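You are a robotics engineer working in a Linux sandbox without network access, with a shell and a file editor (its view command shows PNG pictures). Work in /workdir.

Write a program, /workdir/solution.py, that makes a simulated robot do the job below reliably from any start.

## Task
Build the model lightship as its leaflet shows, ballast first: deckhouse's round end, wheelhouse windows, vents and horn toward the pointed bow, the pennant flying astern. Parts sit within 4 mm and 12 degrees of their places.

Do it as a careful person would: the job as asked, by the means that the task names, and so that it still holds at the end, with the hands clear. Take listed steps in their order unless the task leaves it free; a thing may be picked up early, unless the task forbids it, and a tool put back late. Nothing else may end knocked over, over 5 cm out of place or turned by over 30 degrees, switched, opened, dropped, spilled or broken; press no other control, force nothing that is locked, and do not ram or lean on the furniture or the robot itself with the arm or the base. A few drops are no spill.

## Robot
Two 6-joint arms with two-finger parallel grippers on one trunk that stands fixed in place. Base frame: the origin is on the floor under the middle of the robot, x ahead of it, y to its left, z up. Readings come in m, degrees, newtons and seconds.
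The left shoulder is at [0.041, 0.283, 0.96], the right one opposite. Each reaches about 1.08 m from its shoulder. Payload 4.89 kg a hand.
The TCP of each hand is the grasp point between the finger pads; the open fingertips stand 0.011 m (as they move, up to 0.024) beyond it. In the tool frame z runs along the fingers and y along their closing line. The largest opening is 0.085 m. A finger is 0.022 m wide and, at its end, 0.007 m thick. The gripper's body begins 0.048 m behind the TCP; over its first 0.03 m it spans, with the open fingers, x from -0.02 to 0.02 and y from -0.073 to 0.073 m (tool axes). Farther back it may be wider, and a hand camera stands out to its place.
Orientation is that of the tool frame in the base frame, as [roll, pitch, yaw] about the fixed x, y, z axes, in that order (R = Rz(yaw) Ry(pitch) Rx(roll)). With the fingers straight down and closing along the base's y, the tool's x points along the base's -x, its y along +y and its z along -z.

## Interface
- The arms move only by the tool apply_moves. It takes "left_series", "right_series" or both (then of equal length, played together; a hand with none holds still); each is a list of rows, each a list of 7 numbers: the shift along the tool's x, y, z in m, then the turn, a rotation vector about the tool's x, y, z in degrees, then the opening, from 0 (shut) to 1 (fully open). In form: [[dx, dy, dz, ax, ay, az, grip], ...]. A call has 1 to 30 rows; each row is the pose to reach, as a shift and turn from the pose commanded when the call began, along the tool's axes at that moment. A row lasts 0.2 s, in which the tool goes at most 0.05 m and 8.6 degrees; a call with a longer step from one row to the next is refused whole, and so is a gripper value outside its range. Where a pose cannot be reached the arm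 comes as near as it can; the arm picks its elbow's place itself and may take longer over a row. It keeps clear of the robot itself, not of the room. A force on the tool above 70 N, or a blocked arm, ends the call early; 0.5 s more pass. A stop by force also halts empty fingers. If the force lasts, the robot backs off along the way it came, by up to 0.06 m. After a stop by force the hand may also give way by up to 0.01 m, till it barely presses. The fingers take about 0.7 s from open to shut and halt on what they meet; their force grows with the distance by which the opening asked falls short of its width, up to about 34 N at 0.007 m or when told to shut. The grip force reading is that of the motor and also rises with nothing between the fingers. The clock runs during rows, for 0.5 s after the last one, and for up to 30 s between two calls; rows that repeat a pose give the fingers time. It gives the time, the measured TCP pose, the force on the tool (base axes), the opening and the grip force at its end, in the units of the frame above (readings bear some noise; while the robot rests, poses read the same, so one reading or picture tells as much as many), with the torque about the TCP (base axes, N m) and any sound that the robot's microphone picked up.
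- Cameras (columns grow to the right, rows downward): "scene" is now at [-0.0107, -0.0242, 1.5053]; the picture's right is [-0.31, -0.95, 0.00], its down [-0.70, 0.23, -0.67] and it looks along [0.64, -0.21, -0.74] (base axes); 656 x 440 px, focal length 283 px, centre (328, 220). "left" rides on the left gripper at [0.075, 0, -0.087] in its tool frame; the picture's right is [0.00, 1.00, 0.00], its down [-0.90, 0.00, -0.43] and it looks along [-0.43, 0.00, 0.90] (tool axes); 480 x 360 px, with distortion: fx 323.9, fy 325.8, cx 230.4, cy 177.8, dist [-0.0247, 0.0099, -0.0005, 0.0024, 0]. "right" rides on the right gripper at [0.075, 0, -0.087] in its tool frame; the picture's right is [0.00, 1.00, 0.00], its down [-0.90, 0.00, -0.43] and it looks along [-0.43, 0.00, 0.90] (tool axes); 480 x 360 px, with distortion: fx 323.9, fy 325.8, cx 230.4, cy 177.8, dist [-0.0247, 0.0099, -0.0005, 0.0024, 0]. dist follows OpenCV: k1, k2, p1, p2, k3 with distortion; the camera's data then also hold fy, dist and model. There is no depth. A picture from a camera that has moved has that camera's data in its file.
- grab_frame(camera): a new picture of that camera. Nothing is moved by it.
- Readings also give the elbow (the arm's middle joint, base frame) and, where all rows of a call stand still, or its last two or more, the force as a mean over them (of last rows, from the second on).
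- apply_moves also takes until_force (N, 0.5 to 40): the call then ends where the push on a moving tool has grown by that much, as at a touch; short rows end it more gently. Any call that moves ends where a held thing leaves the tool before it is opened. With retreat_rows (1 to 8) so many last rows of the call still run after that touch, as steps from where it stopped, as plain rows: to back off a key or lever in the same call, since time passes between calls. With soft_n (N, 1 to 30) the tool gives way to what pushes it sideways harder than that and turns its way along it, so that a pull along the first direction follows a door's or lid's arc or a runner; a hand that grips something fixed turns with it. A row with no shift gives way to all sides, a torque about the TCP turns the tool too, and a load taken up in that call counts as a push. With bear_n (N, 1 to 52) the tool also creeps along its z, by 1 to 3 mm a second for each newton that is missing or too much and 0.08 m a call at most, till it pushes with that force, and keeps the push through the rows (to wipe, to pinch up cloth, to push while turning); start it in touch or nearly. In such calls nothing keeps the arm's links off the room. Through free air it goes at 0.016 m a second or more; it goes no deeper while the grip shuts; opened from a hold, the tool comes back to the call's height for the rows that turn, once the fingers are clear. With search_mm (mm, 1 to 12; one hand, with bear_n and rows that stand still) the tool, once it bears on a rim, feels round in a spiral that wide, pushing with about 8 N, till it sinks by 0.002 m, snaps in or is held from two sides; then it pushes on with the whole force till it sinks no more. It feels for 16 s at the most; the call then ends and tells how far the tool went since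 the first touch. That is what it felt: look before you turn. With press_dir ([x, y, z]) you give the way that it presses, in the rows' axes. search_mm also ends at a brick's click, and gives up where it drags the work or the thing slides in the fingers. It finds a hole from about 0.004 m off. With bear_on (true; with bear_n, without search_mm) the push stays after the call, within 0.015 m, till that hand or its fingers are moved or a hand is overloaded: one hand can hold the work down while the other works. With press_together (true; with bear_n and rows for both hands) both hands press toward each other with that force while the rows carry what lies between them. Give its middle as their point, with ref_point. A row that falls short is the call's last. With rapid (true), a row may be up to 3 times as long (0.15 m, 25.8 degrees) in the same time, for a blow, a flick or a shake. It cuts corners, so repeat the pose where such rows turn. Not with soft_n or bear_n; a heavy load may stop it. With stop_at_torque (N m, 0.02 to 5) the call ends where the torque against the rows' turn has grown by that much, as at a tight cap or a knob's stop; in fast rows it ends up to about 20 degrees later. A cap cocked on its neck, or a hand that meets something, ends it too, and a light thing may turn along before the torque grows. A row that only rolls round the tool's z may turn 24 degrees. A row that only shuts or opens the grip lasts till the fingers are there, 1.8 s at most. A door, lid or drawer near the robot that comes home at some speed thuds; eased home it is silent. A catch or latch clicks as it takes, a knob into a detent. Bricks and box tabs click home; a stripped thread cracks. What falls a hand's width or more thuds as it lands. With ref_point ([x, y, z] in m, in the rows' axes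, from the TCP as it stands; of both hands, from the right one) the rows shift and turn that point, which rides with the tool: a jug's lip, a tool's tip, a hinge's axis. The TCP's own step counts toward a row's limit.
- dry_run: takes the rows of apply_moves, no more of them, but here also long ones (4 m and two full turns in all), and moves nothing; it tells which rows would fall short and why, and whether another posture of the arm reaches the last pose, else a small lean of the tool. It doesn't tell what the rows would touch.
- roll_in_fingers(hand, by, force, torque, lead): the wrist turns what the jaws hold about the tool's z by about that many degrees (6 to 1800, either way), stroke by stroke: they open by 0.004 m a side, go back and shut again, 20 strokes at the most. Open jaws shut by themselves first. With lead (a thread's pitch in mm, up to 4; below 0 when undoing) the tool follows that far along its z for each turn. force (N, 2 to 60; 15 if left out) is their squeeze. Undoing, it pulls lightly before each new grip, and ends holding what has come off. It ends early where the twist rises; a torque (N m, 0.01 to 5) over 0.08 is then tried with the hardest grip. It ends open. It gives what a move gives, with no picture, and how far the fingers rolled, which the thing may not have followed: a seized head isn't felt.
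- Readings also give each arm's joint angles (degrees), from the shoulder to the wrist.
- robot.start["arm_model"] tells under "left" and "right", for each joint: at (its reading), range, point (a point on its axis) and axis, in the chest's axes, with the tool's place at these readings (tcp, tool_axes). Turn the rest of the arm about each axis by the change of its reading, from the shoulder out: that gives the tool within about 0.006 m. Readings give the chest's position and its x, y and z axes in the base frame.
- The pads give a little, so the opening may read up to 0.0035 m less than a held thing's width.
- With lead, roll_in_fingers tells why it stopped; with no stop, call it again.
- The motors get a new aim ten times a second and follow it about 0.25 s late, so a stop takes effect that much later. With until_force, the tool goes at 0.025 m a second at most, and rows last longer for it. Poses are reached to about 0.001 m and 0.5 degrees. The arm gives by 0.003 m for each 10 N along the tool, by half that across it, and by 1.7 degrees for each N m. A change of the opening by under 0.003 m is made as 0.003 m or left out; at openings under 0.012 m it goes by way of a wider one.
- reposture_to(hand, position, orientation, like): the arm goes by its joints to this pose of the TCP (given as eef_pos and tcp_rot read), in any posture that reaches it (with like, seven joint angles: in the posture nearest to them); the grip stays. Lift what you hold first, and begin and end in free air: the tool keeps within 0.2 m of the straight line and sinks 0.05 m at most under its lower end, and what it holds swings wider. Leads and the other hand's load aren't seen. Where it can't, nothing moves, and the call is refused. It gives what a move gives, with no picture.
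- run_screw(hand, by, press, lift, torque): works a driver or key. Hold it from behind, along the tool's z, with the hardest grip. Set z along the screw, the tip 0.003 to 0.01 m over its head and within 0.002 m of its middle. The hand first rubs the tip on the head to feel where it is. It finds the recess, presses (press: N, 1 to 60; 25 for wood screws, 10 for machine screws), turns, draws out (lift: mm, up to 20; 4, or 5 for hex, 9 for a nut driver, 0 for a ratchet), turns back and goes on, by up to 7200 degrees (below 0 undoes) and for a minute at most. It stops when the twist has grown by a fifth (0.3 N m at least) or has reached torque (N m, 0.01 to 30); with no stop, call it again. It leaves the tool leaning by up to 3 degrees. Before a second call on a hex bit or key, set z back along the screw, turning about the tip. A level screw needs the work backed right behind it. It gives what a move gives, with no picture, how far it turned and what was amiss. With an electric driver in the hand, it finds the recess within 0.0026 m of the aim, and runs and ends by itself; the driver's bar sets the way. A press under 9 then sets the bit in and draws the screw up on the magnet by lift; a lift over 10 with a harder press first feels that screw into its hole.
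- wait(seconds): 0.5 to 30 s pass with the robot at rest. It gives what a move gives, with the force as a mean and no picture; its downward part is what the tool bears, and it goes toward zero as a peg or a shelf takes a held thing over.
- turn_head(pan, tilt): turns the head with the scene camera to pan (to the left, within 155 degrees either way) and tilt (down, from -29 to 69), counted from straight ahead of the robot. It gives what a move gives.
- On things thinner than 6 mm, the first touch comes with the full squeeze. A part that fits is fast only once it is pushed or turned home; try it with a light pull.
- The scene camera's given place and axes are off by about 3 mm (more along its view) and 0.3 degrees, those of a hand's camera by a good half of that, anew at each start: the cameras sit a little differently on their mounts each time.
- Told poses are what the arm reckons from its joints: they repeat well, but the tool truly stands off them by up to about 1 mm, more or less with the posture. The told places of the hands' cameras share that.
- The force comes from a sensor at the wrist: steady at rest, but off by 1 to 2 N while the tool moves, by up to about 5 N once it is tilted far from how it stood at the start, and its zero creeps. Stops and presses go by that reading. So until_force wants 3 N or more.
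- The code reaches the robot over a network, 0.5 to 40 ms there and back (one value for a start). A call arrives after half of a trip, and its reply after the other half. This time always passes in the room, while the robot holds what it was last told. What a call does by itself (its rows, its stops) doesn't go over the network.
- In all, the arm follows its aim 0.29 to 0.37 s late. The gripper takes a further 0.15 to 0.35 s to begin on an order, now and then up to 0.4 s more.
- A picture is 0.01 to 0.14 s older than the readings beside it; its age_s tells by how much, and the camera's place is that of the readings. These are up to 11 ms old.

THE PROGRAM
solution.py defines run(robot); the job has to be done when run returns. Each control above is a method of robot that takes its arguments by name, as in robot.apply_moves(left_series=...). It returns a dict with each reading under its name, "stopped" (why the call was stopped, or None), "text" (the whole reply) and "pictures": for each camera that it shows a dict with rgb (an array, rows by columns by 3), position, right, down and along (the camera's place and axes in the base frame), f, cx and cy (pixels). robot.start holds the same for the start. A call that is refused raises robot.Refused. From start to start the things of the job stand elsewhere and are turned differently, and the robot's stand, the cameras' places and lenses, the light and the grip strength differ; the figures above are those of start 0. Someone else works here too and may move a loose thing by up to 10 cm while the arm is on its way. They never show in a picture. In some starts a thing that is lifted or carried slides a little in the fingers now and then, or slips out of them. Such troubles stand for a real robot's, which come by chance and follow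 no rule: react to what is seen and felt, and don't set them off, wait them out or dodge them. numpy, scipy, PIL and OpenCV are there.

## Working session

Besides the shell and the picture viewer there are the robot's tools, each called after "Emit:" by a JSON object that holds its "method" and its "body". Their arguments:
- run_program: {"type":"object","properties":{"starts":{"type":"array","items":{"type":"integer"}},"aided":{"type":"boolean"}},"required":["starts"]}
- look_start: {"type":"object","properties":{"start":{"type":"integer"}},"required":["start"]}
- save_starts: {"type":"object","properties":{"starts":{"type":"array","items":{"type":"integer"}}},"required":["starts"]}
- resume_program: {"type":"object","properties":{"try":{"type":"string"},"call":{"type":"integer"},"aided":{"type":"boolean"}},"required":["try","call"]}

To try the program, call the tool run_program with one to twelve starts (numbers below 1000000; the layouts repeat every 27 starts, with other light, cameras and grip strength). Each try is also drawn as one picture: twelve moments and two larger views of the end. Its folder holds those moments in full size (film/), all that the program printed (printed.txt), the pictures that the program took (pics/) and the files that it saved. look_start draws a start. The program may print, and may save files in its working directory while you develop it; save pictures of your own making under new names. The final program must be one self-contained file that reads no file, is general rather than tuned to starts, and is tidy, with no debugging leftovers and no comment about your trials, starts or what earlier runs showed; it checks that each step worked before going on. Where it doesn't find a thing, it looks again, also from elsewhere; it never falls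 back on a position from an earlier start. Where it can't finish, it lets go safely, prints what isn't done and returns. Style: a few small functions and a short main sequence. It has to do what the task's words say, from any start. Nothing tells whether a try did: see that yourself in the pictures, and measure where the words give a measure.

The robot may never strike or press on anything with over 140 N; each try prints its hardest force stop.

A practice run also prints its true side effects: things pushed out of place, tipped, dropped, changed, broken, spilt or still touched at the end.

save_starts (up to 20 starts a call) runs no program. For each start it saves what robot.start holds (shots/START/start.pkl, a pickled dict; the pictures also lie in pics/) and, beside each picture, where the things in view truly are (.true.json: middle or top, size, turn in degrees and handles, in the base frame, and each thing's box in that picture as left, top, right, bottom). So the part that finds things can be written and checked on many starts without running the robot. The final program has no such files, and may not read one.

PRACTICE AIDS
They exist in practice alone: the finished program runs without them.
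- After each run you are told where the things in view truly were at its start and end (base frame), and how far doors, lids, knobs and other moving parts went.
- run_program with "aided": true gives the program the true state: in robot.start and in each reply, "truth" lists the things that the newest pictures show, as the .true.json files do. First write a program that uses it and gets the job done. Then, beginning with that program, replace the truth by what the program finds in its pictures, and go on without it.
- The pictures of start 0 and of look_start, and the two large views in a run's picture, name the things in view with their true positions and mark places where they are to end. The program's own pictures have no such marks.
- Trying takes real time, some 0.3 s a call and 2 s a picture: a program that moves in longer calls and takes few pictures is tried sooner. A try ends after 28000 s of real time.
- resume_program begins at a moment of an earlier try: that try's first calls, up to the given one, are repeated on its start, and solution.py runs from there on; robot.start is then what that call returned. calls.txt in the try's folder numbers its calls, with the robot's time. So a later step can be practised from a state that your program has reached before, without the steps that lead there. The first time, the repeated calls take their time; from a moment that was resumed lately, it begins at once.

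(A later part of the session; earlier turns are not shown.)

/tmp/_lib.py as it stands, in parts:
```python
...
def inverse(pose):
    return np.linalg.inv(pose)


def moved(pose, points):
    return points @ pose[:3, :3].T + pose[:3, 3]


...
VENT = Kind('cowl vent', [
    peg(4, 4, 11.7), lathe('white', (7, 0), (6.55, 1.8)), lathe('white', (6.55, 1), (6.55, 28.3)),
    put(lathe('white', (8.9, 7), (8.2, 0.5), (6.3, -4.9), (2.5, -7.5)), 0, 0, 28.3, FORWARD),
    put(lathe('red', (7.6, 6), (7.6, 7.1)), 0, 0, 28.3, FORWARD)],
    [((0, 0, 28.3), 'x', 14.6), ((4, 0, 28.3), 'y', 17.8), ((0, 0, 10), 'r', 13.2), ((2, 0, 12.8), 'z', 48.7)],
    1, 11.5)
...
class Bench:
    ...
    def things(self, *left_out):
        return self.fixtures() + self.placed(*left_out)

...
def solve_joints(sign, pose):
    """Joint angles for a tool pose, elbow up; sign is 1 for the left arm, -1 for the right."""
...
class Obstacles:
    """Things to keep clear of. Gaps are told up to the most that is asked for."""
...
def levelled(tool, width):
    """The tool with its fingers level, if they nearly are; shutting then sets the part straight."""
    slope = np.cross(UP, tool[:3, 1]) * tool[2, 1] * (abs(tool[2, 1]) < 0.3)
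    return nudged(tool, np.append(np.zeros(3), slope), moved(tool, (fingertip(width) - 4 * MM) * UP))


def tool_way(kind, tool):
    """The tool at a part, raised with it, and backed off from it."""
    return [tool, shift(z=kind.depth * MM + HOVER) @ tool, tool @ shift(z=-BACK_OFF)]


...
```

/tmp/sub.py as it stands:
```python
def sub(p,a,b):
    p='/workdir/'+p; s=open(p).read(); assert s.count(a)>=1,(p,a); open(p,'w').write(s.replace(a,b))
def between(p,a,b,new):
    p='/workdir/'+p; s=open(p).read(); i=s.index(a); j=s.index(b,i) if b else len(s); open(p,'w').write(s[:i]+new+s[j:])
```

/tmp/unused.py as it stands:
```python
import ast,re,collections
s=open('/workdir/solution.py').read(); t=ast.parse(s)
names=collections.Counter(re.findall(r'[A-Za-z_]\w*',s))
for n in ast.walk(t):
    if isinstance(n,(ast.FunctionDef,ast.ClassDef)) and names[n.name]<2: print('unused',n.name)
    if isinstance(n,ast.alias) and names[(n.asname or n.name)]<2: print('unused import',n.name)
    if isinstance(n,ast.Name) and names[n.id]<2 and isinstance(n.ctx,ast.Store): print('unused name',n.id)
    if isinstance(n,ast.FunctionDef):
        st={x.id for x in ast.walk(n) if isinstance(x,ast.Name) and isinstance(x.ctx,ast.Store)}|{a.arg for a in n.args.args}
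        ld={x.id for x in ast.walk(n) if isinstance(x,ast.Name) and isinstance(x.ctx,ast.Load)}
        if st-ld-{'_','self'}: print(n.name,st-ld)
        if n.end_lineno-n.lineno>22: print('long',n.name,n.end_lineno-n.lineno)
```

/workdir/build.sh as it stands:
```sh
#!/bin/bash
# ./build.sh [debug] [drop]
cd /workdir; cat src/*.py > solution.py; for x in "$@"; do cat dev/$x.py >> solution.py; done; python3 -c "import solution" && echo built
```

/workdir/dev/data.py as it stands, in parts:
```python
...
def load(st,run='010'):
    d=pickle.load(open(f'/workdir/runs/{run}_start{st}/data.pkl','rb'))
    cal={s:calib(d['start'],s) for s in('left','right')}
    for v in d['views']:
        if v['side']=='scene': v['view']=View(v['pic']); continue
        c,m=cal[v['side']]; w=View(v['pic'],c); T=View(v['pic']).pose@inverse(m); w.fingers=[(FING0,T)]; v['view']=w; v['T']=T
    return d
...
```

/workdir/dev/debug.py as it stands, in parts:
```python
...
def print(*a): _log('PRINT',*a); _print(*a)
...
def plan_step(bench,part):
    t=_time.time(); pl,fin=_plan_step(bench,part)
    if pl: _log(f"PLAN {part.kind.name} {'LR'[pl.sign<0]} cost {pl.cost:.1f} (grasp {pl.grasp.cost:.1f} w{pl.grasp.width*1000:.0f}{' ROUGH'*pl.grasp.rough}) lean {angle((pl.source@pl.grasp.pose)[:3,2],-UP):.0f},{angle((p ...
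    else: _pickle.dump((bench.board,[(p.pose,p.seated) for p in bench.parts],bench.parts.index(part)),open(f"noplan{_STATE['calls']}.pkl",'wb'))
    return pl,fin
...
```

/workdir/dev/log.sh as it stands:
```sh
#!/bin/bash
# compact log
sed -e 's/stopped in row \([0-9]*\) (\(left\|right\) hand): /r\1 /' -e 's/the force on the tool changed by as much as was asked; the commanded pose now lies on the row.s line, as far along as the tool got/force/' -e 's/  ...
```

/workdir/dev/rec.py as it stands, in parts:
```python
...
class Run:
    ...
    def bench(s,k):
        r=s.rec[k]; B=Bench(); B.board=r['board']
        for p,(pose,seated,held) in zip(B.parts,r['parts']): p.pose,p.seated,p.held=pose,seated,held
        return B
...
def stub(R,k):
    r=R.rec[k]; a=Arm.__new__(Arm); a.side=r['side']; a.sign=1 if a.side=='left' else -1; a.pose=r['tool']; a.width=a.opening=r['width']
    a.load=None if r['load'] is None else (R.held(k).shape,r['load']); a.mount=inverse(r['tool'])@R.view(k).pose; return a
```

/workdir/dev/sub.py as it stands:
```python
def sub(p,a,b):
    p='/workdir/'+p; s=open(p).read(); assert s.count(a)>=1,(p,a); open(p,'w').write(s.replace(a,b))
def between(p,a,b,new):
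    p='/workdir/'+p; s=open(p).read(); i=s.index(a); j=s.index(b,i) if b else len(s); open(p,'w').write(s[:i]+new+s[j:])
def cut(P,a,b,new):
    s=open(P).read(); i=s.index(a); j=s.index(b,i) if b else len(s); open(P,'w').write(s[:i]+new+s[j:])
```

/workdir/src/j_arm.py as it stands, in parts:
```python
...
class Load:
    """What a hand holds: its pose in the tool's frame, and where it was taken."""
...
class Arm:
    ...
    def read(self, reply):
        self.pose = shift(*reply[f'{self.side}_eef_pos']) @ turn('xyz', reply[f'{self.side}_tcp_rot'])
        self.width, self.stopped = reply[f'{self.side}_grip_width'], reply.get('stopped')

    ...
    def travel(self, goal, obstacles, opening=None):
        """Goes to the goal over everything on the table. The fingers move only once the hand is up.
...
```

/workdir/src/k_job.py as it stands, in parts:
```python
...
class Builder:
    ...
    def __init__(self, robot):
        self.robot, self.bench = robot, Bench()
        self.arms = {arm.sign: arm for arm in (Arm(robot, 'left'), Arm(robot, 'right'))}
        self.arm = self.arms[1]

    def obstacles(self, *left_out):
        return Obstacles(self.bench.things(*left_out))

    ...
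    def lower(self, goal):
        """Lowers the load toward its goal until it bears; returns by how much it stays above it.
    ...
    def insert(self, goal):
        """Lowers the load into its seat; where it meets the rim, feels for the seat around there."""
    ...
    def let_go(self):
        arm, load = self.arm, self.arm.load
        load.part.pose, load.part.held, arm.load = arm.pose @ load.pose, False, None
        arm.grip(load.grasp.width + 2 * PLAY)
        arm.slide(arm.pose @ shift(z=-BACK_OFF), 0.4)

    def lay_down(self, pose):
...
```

```bash
cd /workdir; dev/log.sh 034_start310 900 | awk '/\[215 /,/\[227 /' | cut -c1-700; sed -n 222,226p runs/034_start310/calls.txt | cut -c1-200; dev/log.sh 034_start310 100 | awk '/\[365 /,/\[453 /' | grep -v 'stop:' | cut -d' ' -f4-
```

```text
[215 453 1334 v44] board e0.77 [0. 0.2 -0.1]mm [0. 0. 0.]d
[215 453 1337 v44] search cowl vent q1.06 c2.6 e0.81 at [0.6 -105.2 7. ] tilt 88
[215 453 1368 v44] PLAN cowl vent L cost 5.8 (grasp 3.6 w13) lean 17,15 tilt 88 from [0.6 -105.2 7.3] STOP at [211. -36. 11.] tilt 89 31s
[218 481 1395 v45] pregrasp q1.07 e0.81 [-0.2 -0. 0.4]mm [-0.5 -0.7 -0.5]d
[222 488 1407 v45] taken w13.6
[224 494 1419 v45] SHORT 25 asked [-178.5 -150. -2.1]mm [13.4 12.8 101.9]d off [-3. -32. -39.8]mm [-0.1 0.1 0.2]d left_force: [-0.7, -0.5, -1.0] | left_joint angles: [31.6, 78.5, 0.0, 1.1, 64.9, 92.3, -103.5] | left hand out of reach, approached as far as the arm can: row 4 (row 4: joint 3 at its end (1 is at the shoulder); short by 0.034 m and 0.0 degrees)
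[224 494 1419 v45] PRINT cowl vent: the left arm stopped short: None
[224 494 1419 v45] MISHAP
[230 508 1448 v45] lower [0.2 0.1 -0.4]mm [-0. -0.2 -0.3]d
[241 524 1469 v47] board e0.79 [-0. 0. 0.1]mm [0. 0. -0.]d
[241 524 1471 v47] search cowl vent q1.05 c2.4 e0.81 at [0.8 -105.4 7.3] tilt 88
[241 524 1490 v47] PLAN cowl vent L cost 7.4 (grasp 5.2 w13) lean 17,15 tilt 88 from [0.8 -105.4 7.3] STOP at [211. -36. 10.9] tilt 89 19s
[245 553 1523 v48] pregrasp q1.05 e0.81 [-0.4 -0.2 0.3]mm [-0.7 -0.7 -0.3]d
[249 560 1537 v48] taken w13.9
[251 567 1552 v48] SHORT 25 asked [-173.4 -156. -2. ]mm [13.4 13.1 103.8]d off [-2.5 -26.2 -30.9]mm [-0.5 -0.3 -0. ]d left_force: [-0.8, -0.5, -0.8] | left_joint angles: [31.5, 78.6, 0.0, 2.4, 66.6, 92.0, -103.3] | left hand out of reach, approached as far as the arm can: row 4 (row 4: joint 3 at its end (1 is at the shoulder); short by 0.024 m and 0.0 degrees)
[251 567 1552 v48] PRINT cowl vent: the left arm stopped short: None
[251 567 1552 v48] MISHAP
[255 576 1570 v48] stop: r1 the held thing left the tool; the commanded pose is now the measured one [0.1, 0.0, -0.3] | 
[263 586 1588 v50] board e0.77 [0. -0.1 0.1]mm [0. 0. 0.]d
[263 586 1589 v50] search cowl vent q0.95 c1.8 e0.77 at [4.1 -164.2 7.7] tilt 90
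[269 597 1603 v52] board e0.63 [-0. 0. -0.1]mm [0. -0. -0.]d
[269 597 1605 v52] search cowl vent q1.03 c2.4 e0.79 at [4.4 -164.3 7.3] tilt 91
[269 597 1828 v52] PLAN cowl vent L cost 4.0 (grasp 3.6 w13) lean 1,1 tilt 91 from [4.4 -164.3 7.6] STOP at [67.3 -174.9 11.5] tilt 91 223s
[272 630 1872 v53] pregrasp q1.05 e0.78 [0.4 -0. 0.1]mm [0. 0.1 -0.3]d
[276 637 1887 v53] taken w13.9
[280 647 1914 v53] press ran out 7 [-0.3 0.2 1.3]
[280 647 1914 v53] MISS [4.7 -0.3 -0.2]mm [-0. 0.2 -0.1]d
[289 660 1938 v55] board e0.72 [-0.2 0.3 0.1]mm [-0. 0. -0.1]d
[289 660 1939 v55] search cowl vent q1.05 c2.5 e0.79 at [79.8 -175.6 7.4] tilt 91
[289 660 1944 v55] PLAN cowl vent L cost 10.3 (grasp 5.6 w13) lean 46,45 tilt 91 from [79.8 -175.6 8.2] STOP at [-0. -104.8 11.7] tilt 0 5s
[293 674 1964 v56] pregrasp q1.08 e0.83 [1.1 0.3 0.2]mm [0.1 -0.9 1.7]d
[297 681 1977 v56] taken w11.9
[304 691 1999 v58] load mid [-0.3 -0.1 -0. ] rot [0.2 0. -0.2] e0.73/0.74
[304 691 1999 v58] board e0.76 [-0.3 0.5 -0. ]mm [-0. 0. 0.1]d
[306 696 2011 v58] lower [0.2 -0.1 0.5]mm [0. 0.1 0.1]d
[315 710 2032 v60] board e0.73 [0.3 -0.5 -0.1]mm [0. 0. -0.]d
[315 710 2033 v60] search cowl vent q1.08 c2.7 e0.81 at [-0.2 -105.1 24.7] tilt 0
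[315 710 2033 v60] PLAN cowl vent L cost 1.3 (grasp 1.0 w18) lean 0,0 tilt 0 from [-0.2 -105.1 24.7] 0s
[318 717 2042 v61] pregrasp q1.09 e0.83 [0.4 0.2 0.3]mm [0.7 -0.6 -0. ]d
[322 724 2056 v61] taken w17.7
[328 732 2074 v63] load mid [0.3 0.5 0. ] rot [0.3 0.1 -0.3] e0.73/0.73
[328 732 2074 v63] host e0.80 [0. 0.6 0.1]mm [0. -0. 0.1]d
[330 737 2088 v63] lower [0.4 0.5 0.1]mm [0.3 -0. 0.1]d
[334 742 2096 v64] seated cowl vent [-0.1 0. 0.4]mm [-0.2 0.1 -0.5]d e0.86/0.86
[340 750 2108 v66] board e0.73 [-0.1 0.7 -0.9]mm [0. -0. -0.]d
[340 750 2110 v66] search cowl vent q1.03 c2.5 e0.78 at [-164.2 -212.8 19.8] tilt 0
[340 750 2110 v66] PLAN cowl vent L cost 0.2 (grasp 0.0 w15) lean 0,0 tilt 0 from [-164.2 -212.8 19.8] 0s
[343 758 2119 v67] pregrasp q1.08 e0.82 [0.5 0.4 0.1]mm [0.9 -0.4 0.2]d
[347 764 2130 v67] taken w14.5
[349 767 2139 v67] PRINT cowl vent: DROPPED on purpose
[349 767 2139 v67] MISHAP
[355 779 2161 v67] press ran out 7 [-0.1 -0.2 -0.3]
[355 779 2161 v67] MISS [0.2 -0. -6.3]mm [-0.1 0.1 -0.3]d
[365 792 2181 v69] board e0.76 [0.1 -0.3 0.6]mm [-0. -0. 0.1]d
[365 792 2183 v69] search cowl vent q1.07 c2.6 e0.80 at [-165.9 -216.1 3.6] tilt 95
[365 792 2187 v69] PLAN cowl vent R cost 9.5 (grasp 4.0 w15) lean 51,45 tilt 95 from [-165.9 -216.1 3.6] STOP at [200. -120. 20.] tilt 0 4s
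[370 811 2211 v70] pregrasp q1.07 e0.80 [-0.3 -0.6 -0.4]mm [-0.8 -0.6 -1.1]d
[374 818 2224 v70] taken w14.5
[381 828 2247 v72] load mid [2. -0.8 1.5] rot [3.1 7.1 -0.6] e0.83/0.83
[381 828 2247 v72] board e0.85 [-0. -1.5 -0.4]mm [0. 0. 0.]d
[383 833 2260 v72] MISS [0.6 -0. 11.8]mm [-0.1 -0.3 0.1]d
[386 836 2267 v73] load mid [-0.1 -0.2 0.1] rot [0.5 0. 0. ] e0.84/0.84
[388 839 2278 v73] MISS [-0.1 0.1 11.9]mm [-0.1 -0. -0.1]d
[391 842 2285 v74] load mid [0.3 -0.3 0.1] rot [0.3 0. 0.1] e0.84/0.85
[393 846 2296 v74] MISS [-0. -0.4 11.7]mm [-0. 0.3 -0.1]d
[396 848 2304 v75] load mid [-0.1 -0.1 0. ] rot [0.3 0. 0. ] e0.84/0.84
[399 854 2327 v75] stop: r7 force [-1.3, -0.3, 3.4] | 
[399 854 2327 v75] MISS [0.7 1.5 12.1]mm [-0.2 0.1 0.2]d
[402 856 2335 v76] load mid [-0.4 0.1 0. ] rot [0.1 0. -0.3] e0.83/0.84
[404 860 2346 v76] MISS [0. 0.7 11.4]mm [0.4 -0.3 -0.1]d
[407 863 2354 v77] load mid [0.2 0.9 0.1] rot [-4.8 0. 0.4] e0.84/0.84
[409 867 2366 v77] MISS [0.3 0.1 11.4]mm [-0. 0.1 -0. ]d
[412 870 2373 v78] load mid [-0.1 0.2 0.1] rot [1.4 0. -0.7] e0.80/0.81
[414 874 2386 v78] MISS [0. 0.1 11.5]mm [-0.3 -0. -0. ]d
[417 876 2394 v79] load mid [-0.9 -0.1 1.1] rot [1.2 -0.8 -1.3] e0.82/0.82
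[420 882 2419 v79] stop: r8 force [-0.5, -0.9, 1.0] | 
[420 882 2419 v79] MISS [0. 0.1 9.1]mm [-0.1 -0.1 -0.2]d
[423 885 2426 v80] load mid [-0. -0.1 -0. ] rot [-0.1 -0.1 -0.3] e0.83/0.84
[426 891 2448 v80] stop: r7 force [-1.5, -0.6, 2.8] | 
[426 891 2448 v80] MISS [-0.2 0.9 9.8]mm [-0.1 0.2 0.1]d
[429 893 2455 v81] load mid [-0.2 0.8 0.1] rot [-4.3 0.9 0.5] e0.83/0.83
[432 900 2479 v81] stop: r7 force [-0.8, -0.5, 0.7] | 
[432 900 2479 v81] MISS [0.3 0.9 9.2]mm [0. -0.1 -0. ]d
[435 902 2487 v82] load mid [0.2 -0.2 0.1] rot [1.2 -0. -0.3] e0.83/0.84
[438 908 2509 v82] stop: r7 force [-0.9, -0.8, 1.4] | 
[438 908 2509 v82] MISS [1. 0.6 9.2]mm [0.1 -0.1 0.1]d
[441 911 2517 v83] load mid [0.2 0.1 0. ] rot [1.2 -0.2 -0.5] e0.82/0.83
[444 917 2539 v83] stop: r7 force [-1.1, -0.6, 1.6] | 
[444 917 2539 v83] MISS [0.5 -0.1 9.2]mm [-0.2 0. 0.1]d
[447 919 2546 v84] load mid [-0.1 -0.6 0. ] rot [0.3 0. -0.3] e0.82/0.82
[450 926 2568 v84] stop: r8 force [-1.1, -0.8, 0.9] | 
[450 926 2568 v84] MISS [0.2 0.1 9.1]mm [-0.5 0.1 -0. ]d
[453 928 2576 v85] load mid [-0.2 0.4 0. ] rot [0.5 -0.1 -0.4] e0.83/0.83
[453 928 2576 v85] PRINT cowl vent: it does not go into its seat
[453 928 2576 v85] MISHAP
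[459 942 2605 v85] lower [-0.5 1.6 0.7]mm [0.4 0.1 -0.3]d
[472 967 2644 v87] board e0.71 [-0.3 0.8 0.7]mm [-0. -0. 0.]d
[472 967 2646 v87] search cowl vent q1.07 c2.6 e0.81 at [-167.6 -217. 2.8] tilt 95
[472 967 2651 v87] PLAN cowl vent R cost 10.0 (grasp 4.2 w13) lean 50,45 tilt 95 from [-167.6 -217. 3.1] STOP at [-0.1 -104.9 11.7] tilt 0 4s
[477 986 2679 v88] pregrasp q1.04 e0.78 [-0.2 -0.6 -0.4]mm [-0.2 -0.3 -0.2]d
[481 993 2694 v88] taken w11.9
[488 1004 2722 v90] load mid [0.6 -0. 0.2] rot [-0. -0.7 2. ] e0.83/0.84
[488 1004 2722 v90] board e0.83 [0.1 -0.6 -0.5]mm [0. 0. -0.]d
[490 1009 2738 v90] lower [0.3 0.4 1.8]mm [0.2 0.2 -0. ]d
[501 1030 2777 v92] board e0.80 [0.1 0.9 0.5]mm [-0. 0. -0.]d
[501 1030 2781 v92] search cowl vent q1.07 c2.8 e0.79 at [-0.5 -105.8 24.9] tilt 1
[501 1030 2781 v92] PLAN cowl vent L cost 1.2 (grasp 0.0 w15) lean 15,15 tilt 0 from [-0.6 -105.8 24.9] 0s
[505 1044 2800 v93] pregrasp q1.13 e0.86 [-0.2 -0. 0. ]mm [0.5 0.3 0.1]d
[509 1050 2816 v93] taken w14.5
[516 1061 2841 v95] load mid [0.5 0.2 0. ] rot [0.5 -1.1 -0.1] e0.69/0.72
[516 1061 2841 v95] host e0.83 [-0.2 0.2 -0.5]mm [-0.4 0.1 0.2]d
[518 1066 2857 v95] lower [-0.1 0.1 0.5]mm [-0.1 0.3 0.1]d
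[522 1070 2866 v96] NOT SEATED cowl vent [-0. 0.2 2.6]mm [0.2 -0.4 -0.3]d e0.89/0.89
[528 1078 2879 v98] board e0.68 [-0. 0.1 -0.3]mm [-0. 0. 0.]d
[528 1078 2879 v98] host e0.83 [0.1 0.1 0.2]mm [-0.2 0.1 -0.2]d
[528 1078 2879 v98] seated cowl vent [0. 0.1 0.3]mm [0.2 -0.6 -0.4]d e0.86/0.86
[534 1087 2893 v100] board e0.76 [-0.1 0.1 0.4]mm [-0. -0. 0.1]d
[534 1087 2895 v100] search lifeboat q1.05 c2.8 e0.78 at [-77.3 -147.2 16. ] tilt 0
[534 1087 2897 v100] PLAN lifeboat L cost 6.8 (grasp 5.8 w49) lean 0,0 tilt 0 from [-77.3 -147.2 16. ] STOP at [-160. -120. 20.] tilt 0 3s
[537 1094 2907 v101] pregrasp q1.04 e0.78 [-0. -0.2 0.2]mm [0.5 -0.2 -1. ]d
[541 1102 2927 v101] taken w48.1
[543 1106 2937 v101] PRINT lifeboat: DROPPED on purpose
[543 1106 2937 v101] MISHAP
[549 1117 2952 v101] press ran out 7 [-0.2 -1.2 0.1]
[549 1117 2952 v101] MISS [-1. -0.4 -5.9]mm [-0.2 -0.2 0.3]d
[559 1131 2979 v103] board e0.78 [0.2 -0.2 -0.2]mm [0. -0. -0.]d
[559 1131 2981 v103] search lifeboat q1.04 c2.5 e0.79 at [-92.5 -189.3 8.1] tilt 76
[559 1131 2986 v103] PLAN lifeboat R cost 7.2 (grasp 3.4 w49) lean 31,45 tilt 76 from [-92.5 -189.3 8.1] STOP at [-10. -175. 12.] tilt 0 5s
[564 1150 3016 v104] pregrasp q1.06 e0.84 [-0.4 0.1 1.2]mm [-0.1 0.1 0.1]d
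[568 1158 3032 v104] taken w48.1
[575 1167 3051 v106] load mid [0.5 0.1 0.1] rot [-1.1 -0.3 0.4] e0.79/0.79
[575 1167 3052 v106] board e0.73 [-0.4 -1. -0.4]mm [0. 0. -0.2]d
[577 1172 3065 v106] lower [-0.1 -0. 0.1]mm [-0.1 0.1 0.1]d
[588 1194 3103 v108] board e0.77 [0.3 0.9 0.5]mm [-0. 0. 0.1]d
[588 1194 3104 v108] search lifeboat q1.07 c2.7 e0.81 at [-9.6 -175.3 16.6] tilt 0
[588 1194 3105 v108] PLAN lifeboat L cost 4.4 (grasp 1.2 w21) lean 30,30 tilt 0 from [-9.6 -175.3 16.6] 1s
[591 1202 3116 v109] pregrasp q1.06 e0.79 [-0.1 -0.3 0.2]mm [0.5 0.4 -0.3]d
[595 1209 3132 v109] taken w20.0
[601 1217 3150 v111] load mid [0.5 -0.2 0.1] rot [1.3 0.4 -0.5] e0.78/0.79
[601 1217 3150 v111] host e0.84 [-0. 0.1 0.1]mm [0.2 -0.1 0. ]d
[603 1222 3166 v111] lower [-0.2 0.3 0.2]mm [0.1 -0.1 -0.3]d
[607 1226 3175 v112] seated lifeboat [-0.1 -0. 0.2]mm [0.4 -0.3 -0.3]d e0.81/0.81
[607 1226 3175 v112] PRINT enough
222 487.9 s apply_moves
223 493.0 s apply_moves
224 494.5 s apply_moves
225 495.6 s wait
226 497.3 s apply_moves
v69] board e0.76 [0.1 -0.3 0.6]mm [-0. -0. 0.1]d
v69] search cowl vent q1.07 c2.6 e0.80 at [-165.9 -216.1 3.6] tilt 95
v69] PLAN cowl vent R cost 9.5 (grasp 4.0 w15) lean 51,45 tilt 95 from [-165.9 -216.1 
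v70] pregrasp q1.07 e0.80 [-0.3 -0.6 -0.4]mm [-0.8 -0.6 -1.1]d
v70] taken w14.5
v72] load mid [2. -0.8 1.5] rot [3.1 7.1 -0.6] e0.83/0.83
v72] board e0.85 [-0. -1.5 -0.4]mm [0. 0. 0.]d
v72] MISS [0.6 -0. 11.8]mm [-0.1 -0.3 0.1]d
v73] load mid [-0.1 -0.2 0.1] rot [0.5 0. 0. ] e0.84/0.84
v73] MISS [-0.1 0.1 11.9]mm [-0.1 -0. -0.1]d
v74] load mid [0.3 -0.3 0.1] rot [0.3 0. 0.1] e0.84/0.85
v74] MISS [-0. -0.4 11.7]mm [-0. 0.3 -0.1]d
v75] load mid [-0.1 -0.1 0. ] rot [0.3 0. 0. ] e0.84/0.84
v75] MISS [0.7 1.5 12.1]mm [-0.2 0.1 0.2]d
v76] load mid [-0.4 0.1 0. ] rot [0.1 0. -0.3] e0.83/0.84
v76] MISS [0. 0.7 11.4]mm [0.4 -0.3 -0.1]d
v77] load mid [0.2 0.9 0.1] rot [-4.8 0. 0.4] e0.84/0.84
v77] MISS [0.3 0.1 11.4]mm [-0. 0.1 -0. ]d
v78] load mid [-0.1 0.2 0.1] rot [1.4 0. -0.7] e0.80/0.81
v78] MISS [0. 0.1 11.5]mm [-0.3 -0. -0. ]d
v79] load mid [-0.9 -0.1 1.1] rot [1.2 -0.8 -1.3] e0.82/0.82
v79] MISS [0. 0.1 9.1]mm [-0.1 -0.1 -0.2]d
v80] load mid [-0. -0.1 -0. ] rot [-0.1 -0.1 -0.3] e0.83/0.84
v80] MISS [-0.2 0.9 9.8]mm [-0.1 0.2 0.1]d
v81] load mid [-0.2 0.8 0.1] rot [-4.3 0.9 0.5] e0.83/0.83
v81] MISS [0.3 0.9 9.2]mm [0. -0.1 -0. ]d
v82] load mid [0.2 -0.2 0.1] rot [1.2 -0. -0.3] e0.83/0.84
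v82] MISS [1. 0.6 9.2]mm [0.1 -0.1 0.1]d
v83] load mid [0.2 0.1 0. ] rot [1.2 -0.2 -0.5] e0.82/0.83
v83] MISS [0.5 -0.1 9.2]mm [-0.2 0. 0.1]d
v84] load mid [-0.1 -0.6 0. ] rot [0.3 0. -0.3] e0.82/0.82
v84] MISS [0.2 0.1 9.1]mm [-0.5 0.1 -0. ]d
v85] load mid [-0.2 0.4 0. ] rot [0.5 -0.1 -0.4] e0.83/0.83
```

```bash
cd /workdir; export OMP_NUM_THREADS=1; cat > /tmp/a.py <<'E'
import sys,time; sys.path.insert(0,'/workdir/dev')
from rec import *
R=Run('034_start310'); B=R.bench(45); part=B.parts[2]; part.stops=3
pl,fin=plan_step(B,part); print(pl.cost,pl.sign,moved(inverse(B.board),pl.goal[:3,3]))
a=stub(R,45); a.pose=tool_way(VENT,pl.source@pl.grasp.pose)[1]; a.load=Load(part,inverse(pl.grasp.pose),pl.grasp,pl.source); a.width=.0136; a.opening=0; part.pose=None
goal=tool_way(VENT,pl.goal@pl.grasp.pose)[1]
def go(poses):
    for p in poses: print(p[:3,3].round(3),solve_joints(a.sign,p).round())
a.go=go
a.travel(goal,Obstacles(B.things()))
E
python3 /tmp/a.py; grep -c SHORT runs/0[23]*/log.txt | grep -v ':0'
```

```text
5.800155326674551 1 [ 0.21 -0.04  0.01]
[0.66 0.07 0.82] [ 25.  39.  90. 134. 106.  -8.]
[0.66 0.05 0.84] [ 26.  39.  86. 129. 106.  -6.]
[0.67 0.02 0.87] [ 28.  40.  79. 122. 106.  -4.]
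[ 0.68 -0.    0.89] [ 29.  41.  73. 117. 107.  -3.]
[ 0.68 -0.01  0.91] [ 30.  42.  70. 114. 107.  -2.]
[ 0.69 -0.02  0.91] [ 30.  42.  69. 113. 106.  -5.]
[ 0.69 -0.03  0.91] [ 30.  44.  66. 111. 105. -10.]
[ 0.69 -0.03  0.91] [ 30.  45.  63. 108. 105. -17.]
[ 0.7  -0.04  0.91] [ 30.  47.  59. 105. 104. -23.]
[ 0.7  -0.05  0.91] [ 30.  49.  56. 102. 103. -30.]
[ 0.7  -0.06  0.91] [ 30.  50.  52.  99. 102. -36.]
[ 0.71 -0.06  0.91] [ 31.  52.  48.  96. 101. -43.]
[ 0.71 -0.07  0.91] [ 31.  54.  45.  93. 100. -49.]
[ 0.71 -0.08  0.91] [ 31.  55.  41.  90.  99. -56.]
[ 0.71 -0.08  0.91] [ 31.  57.  38.  87.  98. -62.]
[ 0.71 -0.09  0.91] [ 31.  59.  34.  84.  97. -69.]
[ 0.71 -0.09  0.91] [ 31.  60.  31.  81.  96. -76.]
[ 0.7  -0.1   0.91] [ 31.  62.  27.  78.  95. -82.]
[ 0.7  -0.1   0.91] [ 31.  64.  24.  75.  94. -89.]
[ 0.7  -0.11  0.91] [ 31.  66.  20.  73.  93. -95.]
[ 0.69 -0.11  0.91] [  31.   67.   17.   70.   93. -101.]
[ 0.69 -0.11  0.91] [  31.   68.   16.   69.   92. -103.]
[ 0.7  -0.12  0.89] [  31.   70.   13.   69.   92. -103.]
[ 0.71 -0.12  0.86] [  32.   79.    0.   64.   92. -103.]
[ 0.72 -0.13  0.82] [  32.   81.    0.   66.   92. -103.]
[ 0.72 -0.14  0.81] [  32.   83.    0.   68.   92. -103.]
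runs/024_start225/log.txt:7
runs/024_start240/log.txt:1
runs/025_start252/log.txt:3
runs/034_start310/log.txt:2
```

```bash
cd /workdir; cat > /tmp/t.py <<'E'
exec(open('/workdir/dev/sub.py').read())
sub('src/k_job.py','''        arm = self.arm
        arm.travel(tool_way(arm.load.kind, pose @ inverse(arm.load.pose))[1], self.obstacles())
        self.lower(pose)
''','''        arm, load = self.arm, self.arm.load
        tool, hover, _ = tool_way(load.kind, levelled(pose @ inverse(load.pose), load.grasp.width))
        arm.travel(hover, self.obstacles())
        self.lower(tool @ load.pose)
''')
E
python3 /tmp/t.py; ./build.sh debug; python3 - <<'E'
import glob,collections
c=collections.defaultdict(list)
for d in sorted(glob.glob('/workdir/runs/0[23]*')):
    r,s=d.split('/')[-1].split('_start')
    if r in ('020','021','022','023','024','025','030'): c[int(s)%27].append(r)
for l in range(27): print(l,c[l],end='; ')
E
```

```text
built
0 ['024']; 1 []; 2 []; 3 []; 4 ['023', '025']; 5 ['025']; 6 ['020']; 7 ['020']; 8 ['020']; 9 ['024', '025', '030']; 10 ['020', '025', '030']; 11 ['020']; 12 ['020', '030']; 13 ['021', '030']; 14 ['021']; 15 ['022', '030']; 16 ['022']; 17 ['024']; 18 ['022']; 19 ['022', '030']; 20 ['022', '024']; 21 ['022']; 22 ['023', '025']; 23 ['023']; 24 ['023', '024', '025']; 25 ['023', '024']; 26 ['023']; 
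```

Emit:
{"method": "run_program", "body": {"starts": [325,326,327,330,331,332]}}

```text
start 325: the program ran to its end; ended at 938 s after 530 calls; force stops 0; side effects: none; picture: runs/035_start325/film.png
truly, at the start (base frame, m): ballast block middle [0.599, 0.132, 0.761], turned 12.0 degrees; deckhouse middle [0.793, -0.441, 0.761], turned 96.0 degrees; blue pennant middle [0.647, 0.28, 0.783], turned -55.0 degrees; skylight middle [0.942, 0.251, 0.762], turned 66.0 degrees; mast middle [0.689, 0.36, 0.814], turned -92.0 degrees; lifeboat middle [0.642, -0.009, 0.762], turned 32.0 degrees; cowl vent middle [0.711, 0.198, 0.77], turned -110.0 degrees; ship funnel middle [0.574, -0.318, 0.776], turned -32.0 degrees; cowl vent middle [0.623, 0.229, 0.77], turned -132.0 degrees; wheelhouse middle [0.617, -0.178, 0.763], turned 6.0 degrees; mast middle [0.666, -0.39, 0.815], turned -92.0 degrees; fog horn middle [0.715, -0.28, 0.756], turned -92.0 degrees; windlass middle [0.755, -0.272, 0.765], turned 12.0 degrees; masthead lantern middle [0.959, 0.309, 0.764], turned 113.0 degrees; masthead lantern middle [0.86, 0.303, 0.764], turned -134.0 degrees; lightship hull middle [0.798, -0.014, 0.791], turned -92.0 degrees
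truly, at the end (base frame, m): deckhouse middle [0.798, -0.014, 0.841], turned -92.0 degrees; blue pennant middle [0.804, 0.186, 0.851], turned -92.0 degrees; skylight middle [0.802, 0.135, 0.83], turned -92.0 degrees; mast middle [0.801, 0.094, 0.874], turned -118.0 degrees; lifeboat middle [0.8, 0.045, 0.86], turned 89.0 degrees; cowl vent middle [0.797, -0.042, 0.868], turned -92.0 degrees; ship funnel middle [0.798, -0.018, 0.88], turned -18.0 degrees; cowl vent middle [0.799, 0.008, 0.868], turned -92.0 degrees; wheelhouse middle [0.795, -0.076, 0.868], turned -92.0 degrees; mast middle [0.794, -0.122, 0.874], turned -90.0 degrees; fog horn middle [0.795, -0.081, 0.9], turned -92.0 degrees; windlass middle [0.793, -0.168, 0.833], turned 88.0 degrees; masthead lantern middle [0.8, 0.094, 0.947], turned 44.0 degrees; masthead lantern middle [0.794, -0.122, 0.947], turned -166.0 degrees
cowl vent: the left arm stopped short: stopped in row 5 (left hand): the held thing left the tool; the commanded pose is now the measured one
The lightship is built.

start 326: the program ran to its end; ended at 847 s after 481 calls; force stops 0; side effects: none; picture: runs/035_start326/film.png
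truly, at the start (base frame, m): ballast block middle [0.691, 0.299, 0.762], turned 90.0 degrees; deckhouse middle [0.801, -0.391, 0.761], turned -52.0 degrees; blue pennant middle [0.801, 0.314, 0.783], turned 116.0 degrees; skylight middle [0.564, 0.285, 0.762], turned -100.0 degrees; mast middle [0.628, 0.343, 0.814], turned -84.0 degrees; lifeboat middle [0.616, 0.064, 0.762], turned 112.0 degrees; cowl vent middle [0.695, 0.12, 0.77], turned 118.0 degrees; ship funnel middle [0.647, -0.406, 0.782], turned 160.0 degrees; cowl vent middle [0.628, -0.332, 0.77], turned -23.0 degrees; wheelhouse middle [0.914, -0.29, 0.77], turned 31.0 degrees; mast middle [0.704, -0.403, 0.815], turned -84.0 degrees; fog horn middle [0.773, -0.274, 0.756], turned -7.0 degrees; windlass middle [0.627, -0.139, 0.764], turned -158.0 degrees; masthead lantern middle [0.558, 0.117, 0.761], turned 29.0 degrees; masthead lantern middle [0.879, 0.264, 0.764], turned 119.0 degrees; lightship hull middle [0.785, -0.013, 0.791], turned -84.0 degrees
truly, at the end (base frame, m): deckhouse middle [0.784, -0.014, 0.841], turned -84.0 degrees; blue pennant middle [0.765, 0.186, 0.851], turned -84.0 degrees; skylight middle [0.77, 0.134, 0.83], turned 96.0 degrees; mast middle [0.774, 0.094, 0.874], turned -97.0 degrees; lifeboat middle [0.778, 0.045, 0.86], turned 96.0 degrees; cowl vent middle [0.782, 0.008, 0.868], turned -84.0 degrees; ship funnel middle [0.785, -0.018, 0.88], turned -166.0 degrees; cowl vent middle [0.787, -0.042, 0.868], turned -84.0 degrees; wheelhouse middle [0.79, -0.075, 0.868], turned -84.0 degrees; mast middle [0.796, -0.121, 0.874], turned -65.0 degrees; fog horn middle [0.79, -0.08, 0.9], turned -84.0 degrees; windlass middle [0.8, -0.167, 0.833], turned -84.0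 degrees; masthead lantern middle [0.795, -0.121, 0.947], turned -32.0 degrees; masthead lantern middle [0.774, 0.094, 0.947], turned 107.0 degrees
The lightship is built.

start 327: the program ran to its end; ended at 883 s after 503 calls; force stops 0; side effects: none; picture: runs/035_start327/film.png
truly, at the start (base frame, m): ballast block middle [0.793, 0.155, 0.762], turned 113.0 degrees; deckhouse middle [0.526, -0.544, 0.76], turned -90.0 degrees; blue pennant middle [0.678, 0.182, 0.783], turned -36.0 degrees; skylight middle [0.6, 0.089, 0.762], turned 72.0 degrees; mast middle [0.65, 0.233, 0.814], turned -94.0 degrees; lifeboat middle [0.56, 0.032, 0.762], turned -106.0 degrees; cowl vent middle [0.682, 0.061, 0.77], turned 76.0 degrees; ship funnel middle [0.547, -0.368, 0.782], turned 23.0 degrees; cowl vent middle [0.699, -0.417, 0.771], turned -15.0 degrees; wheelhouse middle [0.647, -0.506, 0.77], turned 53.0 degrees; mast middle [0.599, -0.516, 0.815], turned -94.0 degrees; fog horn middle [0.549, -0.241, 0.756], turned -113.0 degrees; windlass middle [0.801, -0.439, 0.765], turned 84.0 degrees; masthead lantern middle [0.861, 0.133, 0.764], turned -32.0 degrees; masthead lantern middle [0.709, 0.099, 0.764], turned 52.0 degrees; lightship hull middle [0.745, -0.145, 0.791], turned -94.0 degrees
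truly, at the end (base frame, m): deckhouse middle [0.745, -0.144, 0.841], turned -94.0 degrees; blue pennant middle [0.759, 0.055, 0.851], turned -95.0 degrees; skylight middle [0.754, 0.003, 0.83], turned 86.0 degrees; mast middle [0.752, -0.037, 0.874], turned -112.0 degrees; lifeboat middle [0.75, -0.085, 0.86], turned -94.0 degrees; cowl vent middle [0.747, -0.122, 0.868], turned -93.0 degrees; ship funnel middle [0.745, -0.149, 0.88], turned 48.0 degrees; cowl vent middle [0.743, -0.172, 0.868], turned -94.0 degrees; wheelhouse middle [0.741, -0.206, 0.868], turned -94.0 degrees; mast middle [0.737, -0.252, 0.874], turned -79.0 degrees; fog horn middle [0.74, -0.211, 0.9], turned -94.0 degrees; windlass middle [0.734, -0.299, 0.833], turned 86.0 degrees; masthead lantern middle [0.752, -0.037, 0.947], turned -39.0 degrees; masthead lantern middle [0.736, -0.252, 0.947], turned -52.0 degrees
ballast: the fingers shut to 0 mm, not on it
windlass: the right arm stopped short: stopped in row 5 (right hand): the held thing left the tool; the commanded pose is now the measured one
The lightship is built.

start 330: the program ran to its end; ended at 881 s after 509 calls; force stops 0; side effects: none; picture: runs/035_start330/film.png
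truly, at the start (base frame, m): ballast block middle [0.768, 0.334, 0.762], turned -12.0 degrees; deckhouse middle [0.901, -0.32, 0.761], turned 71.0 degrees; blue pennant middle [0.567, 0.413, 0.783], turned 1.0 degrees; skylight middle [0.737, -0.005, 0.76], turned -162.0 degrees; mast middle [0.654, 0.431, 0.814], turned -84.0 degrees; lifeboat middle [0.619, 0.077, 0.762], turned -47.0 degrees; cowl vent middle [0.724, 0.093, 0.77], turned 149.0 degrees; ship funnel middle [0.68, -0.315, 0.782], turned 102.0 degrees; cowl vent middle [0.782, -0.254, 0.771], turned -141.0 degrees; wheelhouse middle [0.801, -0.301, 0.77], turned 89.0 degrees; mast middle [0.739, -0.314, 0.815], turned -84.0 degrees; fog horn middle [0.679, -0.207, 0.756], turned -9.0 degrees; windlass middle [0.66, -0.034, 0.764], turned -108.0 degrees; masthead lantern middle [0.697, 0.364, 0.764], turned -155.0 degrees; masthead lantern middle [0.875, 0.387, 0.764], turned -9.0 degrees; lightship hull middle [0.815, 0.077, 0.791], turned -84.0 degrees
truly, at the end (base frame, m): deckhouse middle [0.816, 0.077, 0.841], turned -84.0 degrees; blue pennant middle [0.793, 0.275, 0.851], turned -84.0 degrees; skylight middle [0.799, 0.224, 0.83], turned -83.0 degrees; mast middle [0.803, 0.184, 0.874], turned -115.0 degrees; lifeboat middle [0.81, 0.135, 0.86], turned -84.0 degrees; cowl vent middle [0.813, 0.099, 0.868], turned -83.0 degrees; ship funnel middle [0.816, 0.073, 0.88], turned 25.0 degrees; cowl vent middle [0.819, 0.049, 0.868], turned -84.0 degrees; wheelhouse middle [0.822, 0.016, 0.868], turned -83.0 degrees; mast middle [0.827, -0.03, 0.874], turned -79.0 degrees; fog horn middle [0.822, 0.01, 0.9], turned -83.0 degrees; windlass middle [0.833, -0.077, 0.833], turned -84.0 degrees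; masthead lantern middle [0.827, -0.03, 0.947], turned -70.0 degrees; masthead lantern middle [0.803, 0.184, 0.947], turned -18.0 degrees
The lightship is built.

start 331: the program ran to its end; ended at 817 s after 466 calls; force stops 0; side effects: none; picture: runs/035_start331/film.png
truly, at the start (base frame, m): ballast block middle [0.766, 0.353, 0.762], turned 133.0 degrees; deckhouse middle [0.851, -0.3, 0.761], turned 55.0 degrees; blue pennant middle [0.641, 0.401, 0.783], turned -75.0 degrees; skylight middle [0.508, 0.435, 0.756], turned 78.0 degrees; mast middle [0.599, 0.447, 0.814], turned -84.0 degrees; lifeboat middle [0.584, 0.188, 0.762], turned 76.0 degrees; cowl vent middle [0.828, 0.263, 0.77], turned 104.0 degrees; ship funnel middle [0.72, -0.298, 0.782], turned 180.0 degrees; cowl vent middle [0.85, -0.027, 0.771], turned 60.0 degrees; wheelhouse middle [0.714, -0.216, 0.77], turned 50.0 degrees; mast middle [0.673, -0.299, 0.815], turned -84.0 degrees; fog horn middle [0.597, -0.229, 0.756], turned 135.0 degrees; windlass middle [0.845, -0.16, 0.765], turned -95.0 degrees; masthead lantern middle [0.849, 0.342, 0.764], turned 53.0 degrees; masthead lantern middle [0.553, 0.345, 0.764], turned -73.0 degrees; lightship hull middle [0.755, 0.091, 0.791], turned -84.0 degrees
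truly, at the end (base frame, m): deckhouse middle [0.755, 0.091, 0.841], turned -84.0 degrees; blue pennant middle [0.735, 0.29, 0.851], turned -84.0 degrees; skylight middle [0.74, 0.238, 0.83], turned -84.0 degrees; mast middle [0.744, 0.199, 0.874], turned -109.0 degrees; lifeboat middle [0.749, 0.15, 0.86], turned 96.0 degrees; cowl vent middle [0.752, 0.114, 0.868], turned -84.0 degrees; ship funnel middle [0.755, 0.088, 0.88], turned -150.0 degrees; cowl vent middle [0.758, 0.063, 0.868], turned -84.0 degrees; wheelhouse middle [0.761, 0.03, 0.868], turned -84.0 degrees; mast middle [0.766, -0.016, 0.874], turned -65.0 degrees; fog horn middle [0.761, 0.024, 0.9], turned -84.0 degrees; windlass middle [0.77, -0.063, 0.833], turned -84.0 degrees; masthead lantern middle [0.766, -0.016, 0.947], turned 35.0 degrees; masthead lantern middle [0.744, 0.199, 0.947], turned -92.0 degrees
The lightship is built.

start 332: the program ran to its end; ended at 831 s after 472 calls; force stops 0; side effects: none; picture: runs/035_start332/film.png
truly, at the start (base frame, m): ballast block middle [0.904, 0.393, 0.762], turned 174.0 degrees; deckhouse middle [0.859, -0.309, 0.761], turned -90.0 degrees; blue pennant middle [0.561, 0.474, 0.783], turned 164.0 degrees; skylight middle [0.674, 0.406, 0.762], turned 100.0 degrees; mast middle [0.627, 0.442, 0.814], turned -86.0 degrees; lifeboat middle [0.607, 0.244, 0.762], turned -21.0 degrees; cowl vent middle [0.677, 0.072, 0.77], turned -81.0 degrees; ship funnel middle [0.857, -0.025, 0.782], turned 80.0 degrees; cowl vent middle [0.559, 0.283, 0.77], turned -86.0 degrees; wheelhouse middle [0.924, -0.177, 0.77], turned -4.0 degrees; mast middle [0.679, -0.307, 0.815], turned -86.0 degrees; fog horn middle [0.745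, -0.301, 0.756], turned -117.0 degrees; windlass middle [0.625, -0.174, 0.764], turned -43.0 degrees; masthead lantern middle [0.724, 0.354, 0.764], turned -136.0 degrees; masthead lantern middle [0.847, 0.324, 0.764], turned 127.0 degrees; lightship hull middle [0.772, 0.081, 0.791], turned -86.0 degrees
truly, at the end (base frame, m): deckhouse middle [0.773, 0.081, 0.841], turned -86.0 degrees; blue pennant middle [0.759, 0.28, 0.851], turned -86.0 degrees; skylight middle [0.763, 0.228, 0.83], turned 94.0 degrees; mast middle [0.765, 0.188, 0.874], turned -110.0 degrees; lifeboat middle [0.77, 0.14, 0.86], turned -86.0 degrees; cowl vent middle [0.775, 0.052, 0.868], turned -86.0 degrees; ship funnel middle [0.774, 0.077, 0.88], turned 143.0 degrees; cowl vent middle [0.772, 0.103, 0.868], turned -85.0 degrees; wheelhouse middle [0.776, 0.019, 0.868], turned -87.0 degrees; mast middle [0.78, -0.027, 0.874], turned -61.0 degrees; fog horn middle [0.776, 0.014, 0.9], turned -87.0 degrees; windlass middle [0.783, -0.074, 0.833], turned -86.0 degrees; masthead lantern middle [0.765, 0.188, 0.947], turned -128.0 degrees; masthead lantern middle [0.78, -0.027, 0.947], turned 109.0 degrees
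The lightship is built.
```

```bash
cd /workdir && cat build.sh && ./build.sh && wc -l solution.py && awk 'length>120' solution.py | wc -l && grep -n -i -E "debug|pickle|open\(|imwrite|truth|start [0-9]|trial|earlier|savez|np\.save" solution.py; python -c "import ast;ast.parse(open('/workdir/solution.py').read())"; python /tmp/unused.py
```

```text
#!/bin/bash
# ./build.sh [debug] [drop]
cd /workdir; cat src/*.py > solution.py; for x in "$@"; do cat dev/$x.py >> solution.py; done; python3 -c "import solution" && echo built
built
1798 solution.py
0
unused run
```

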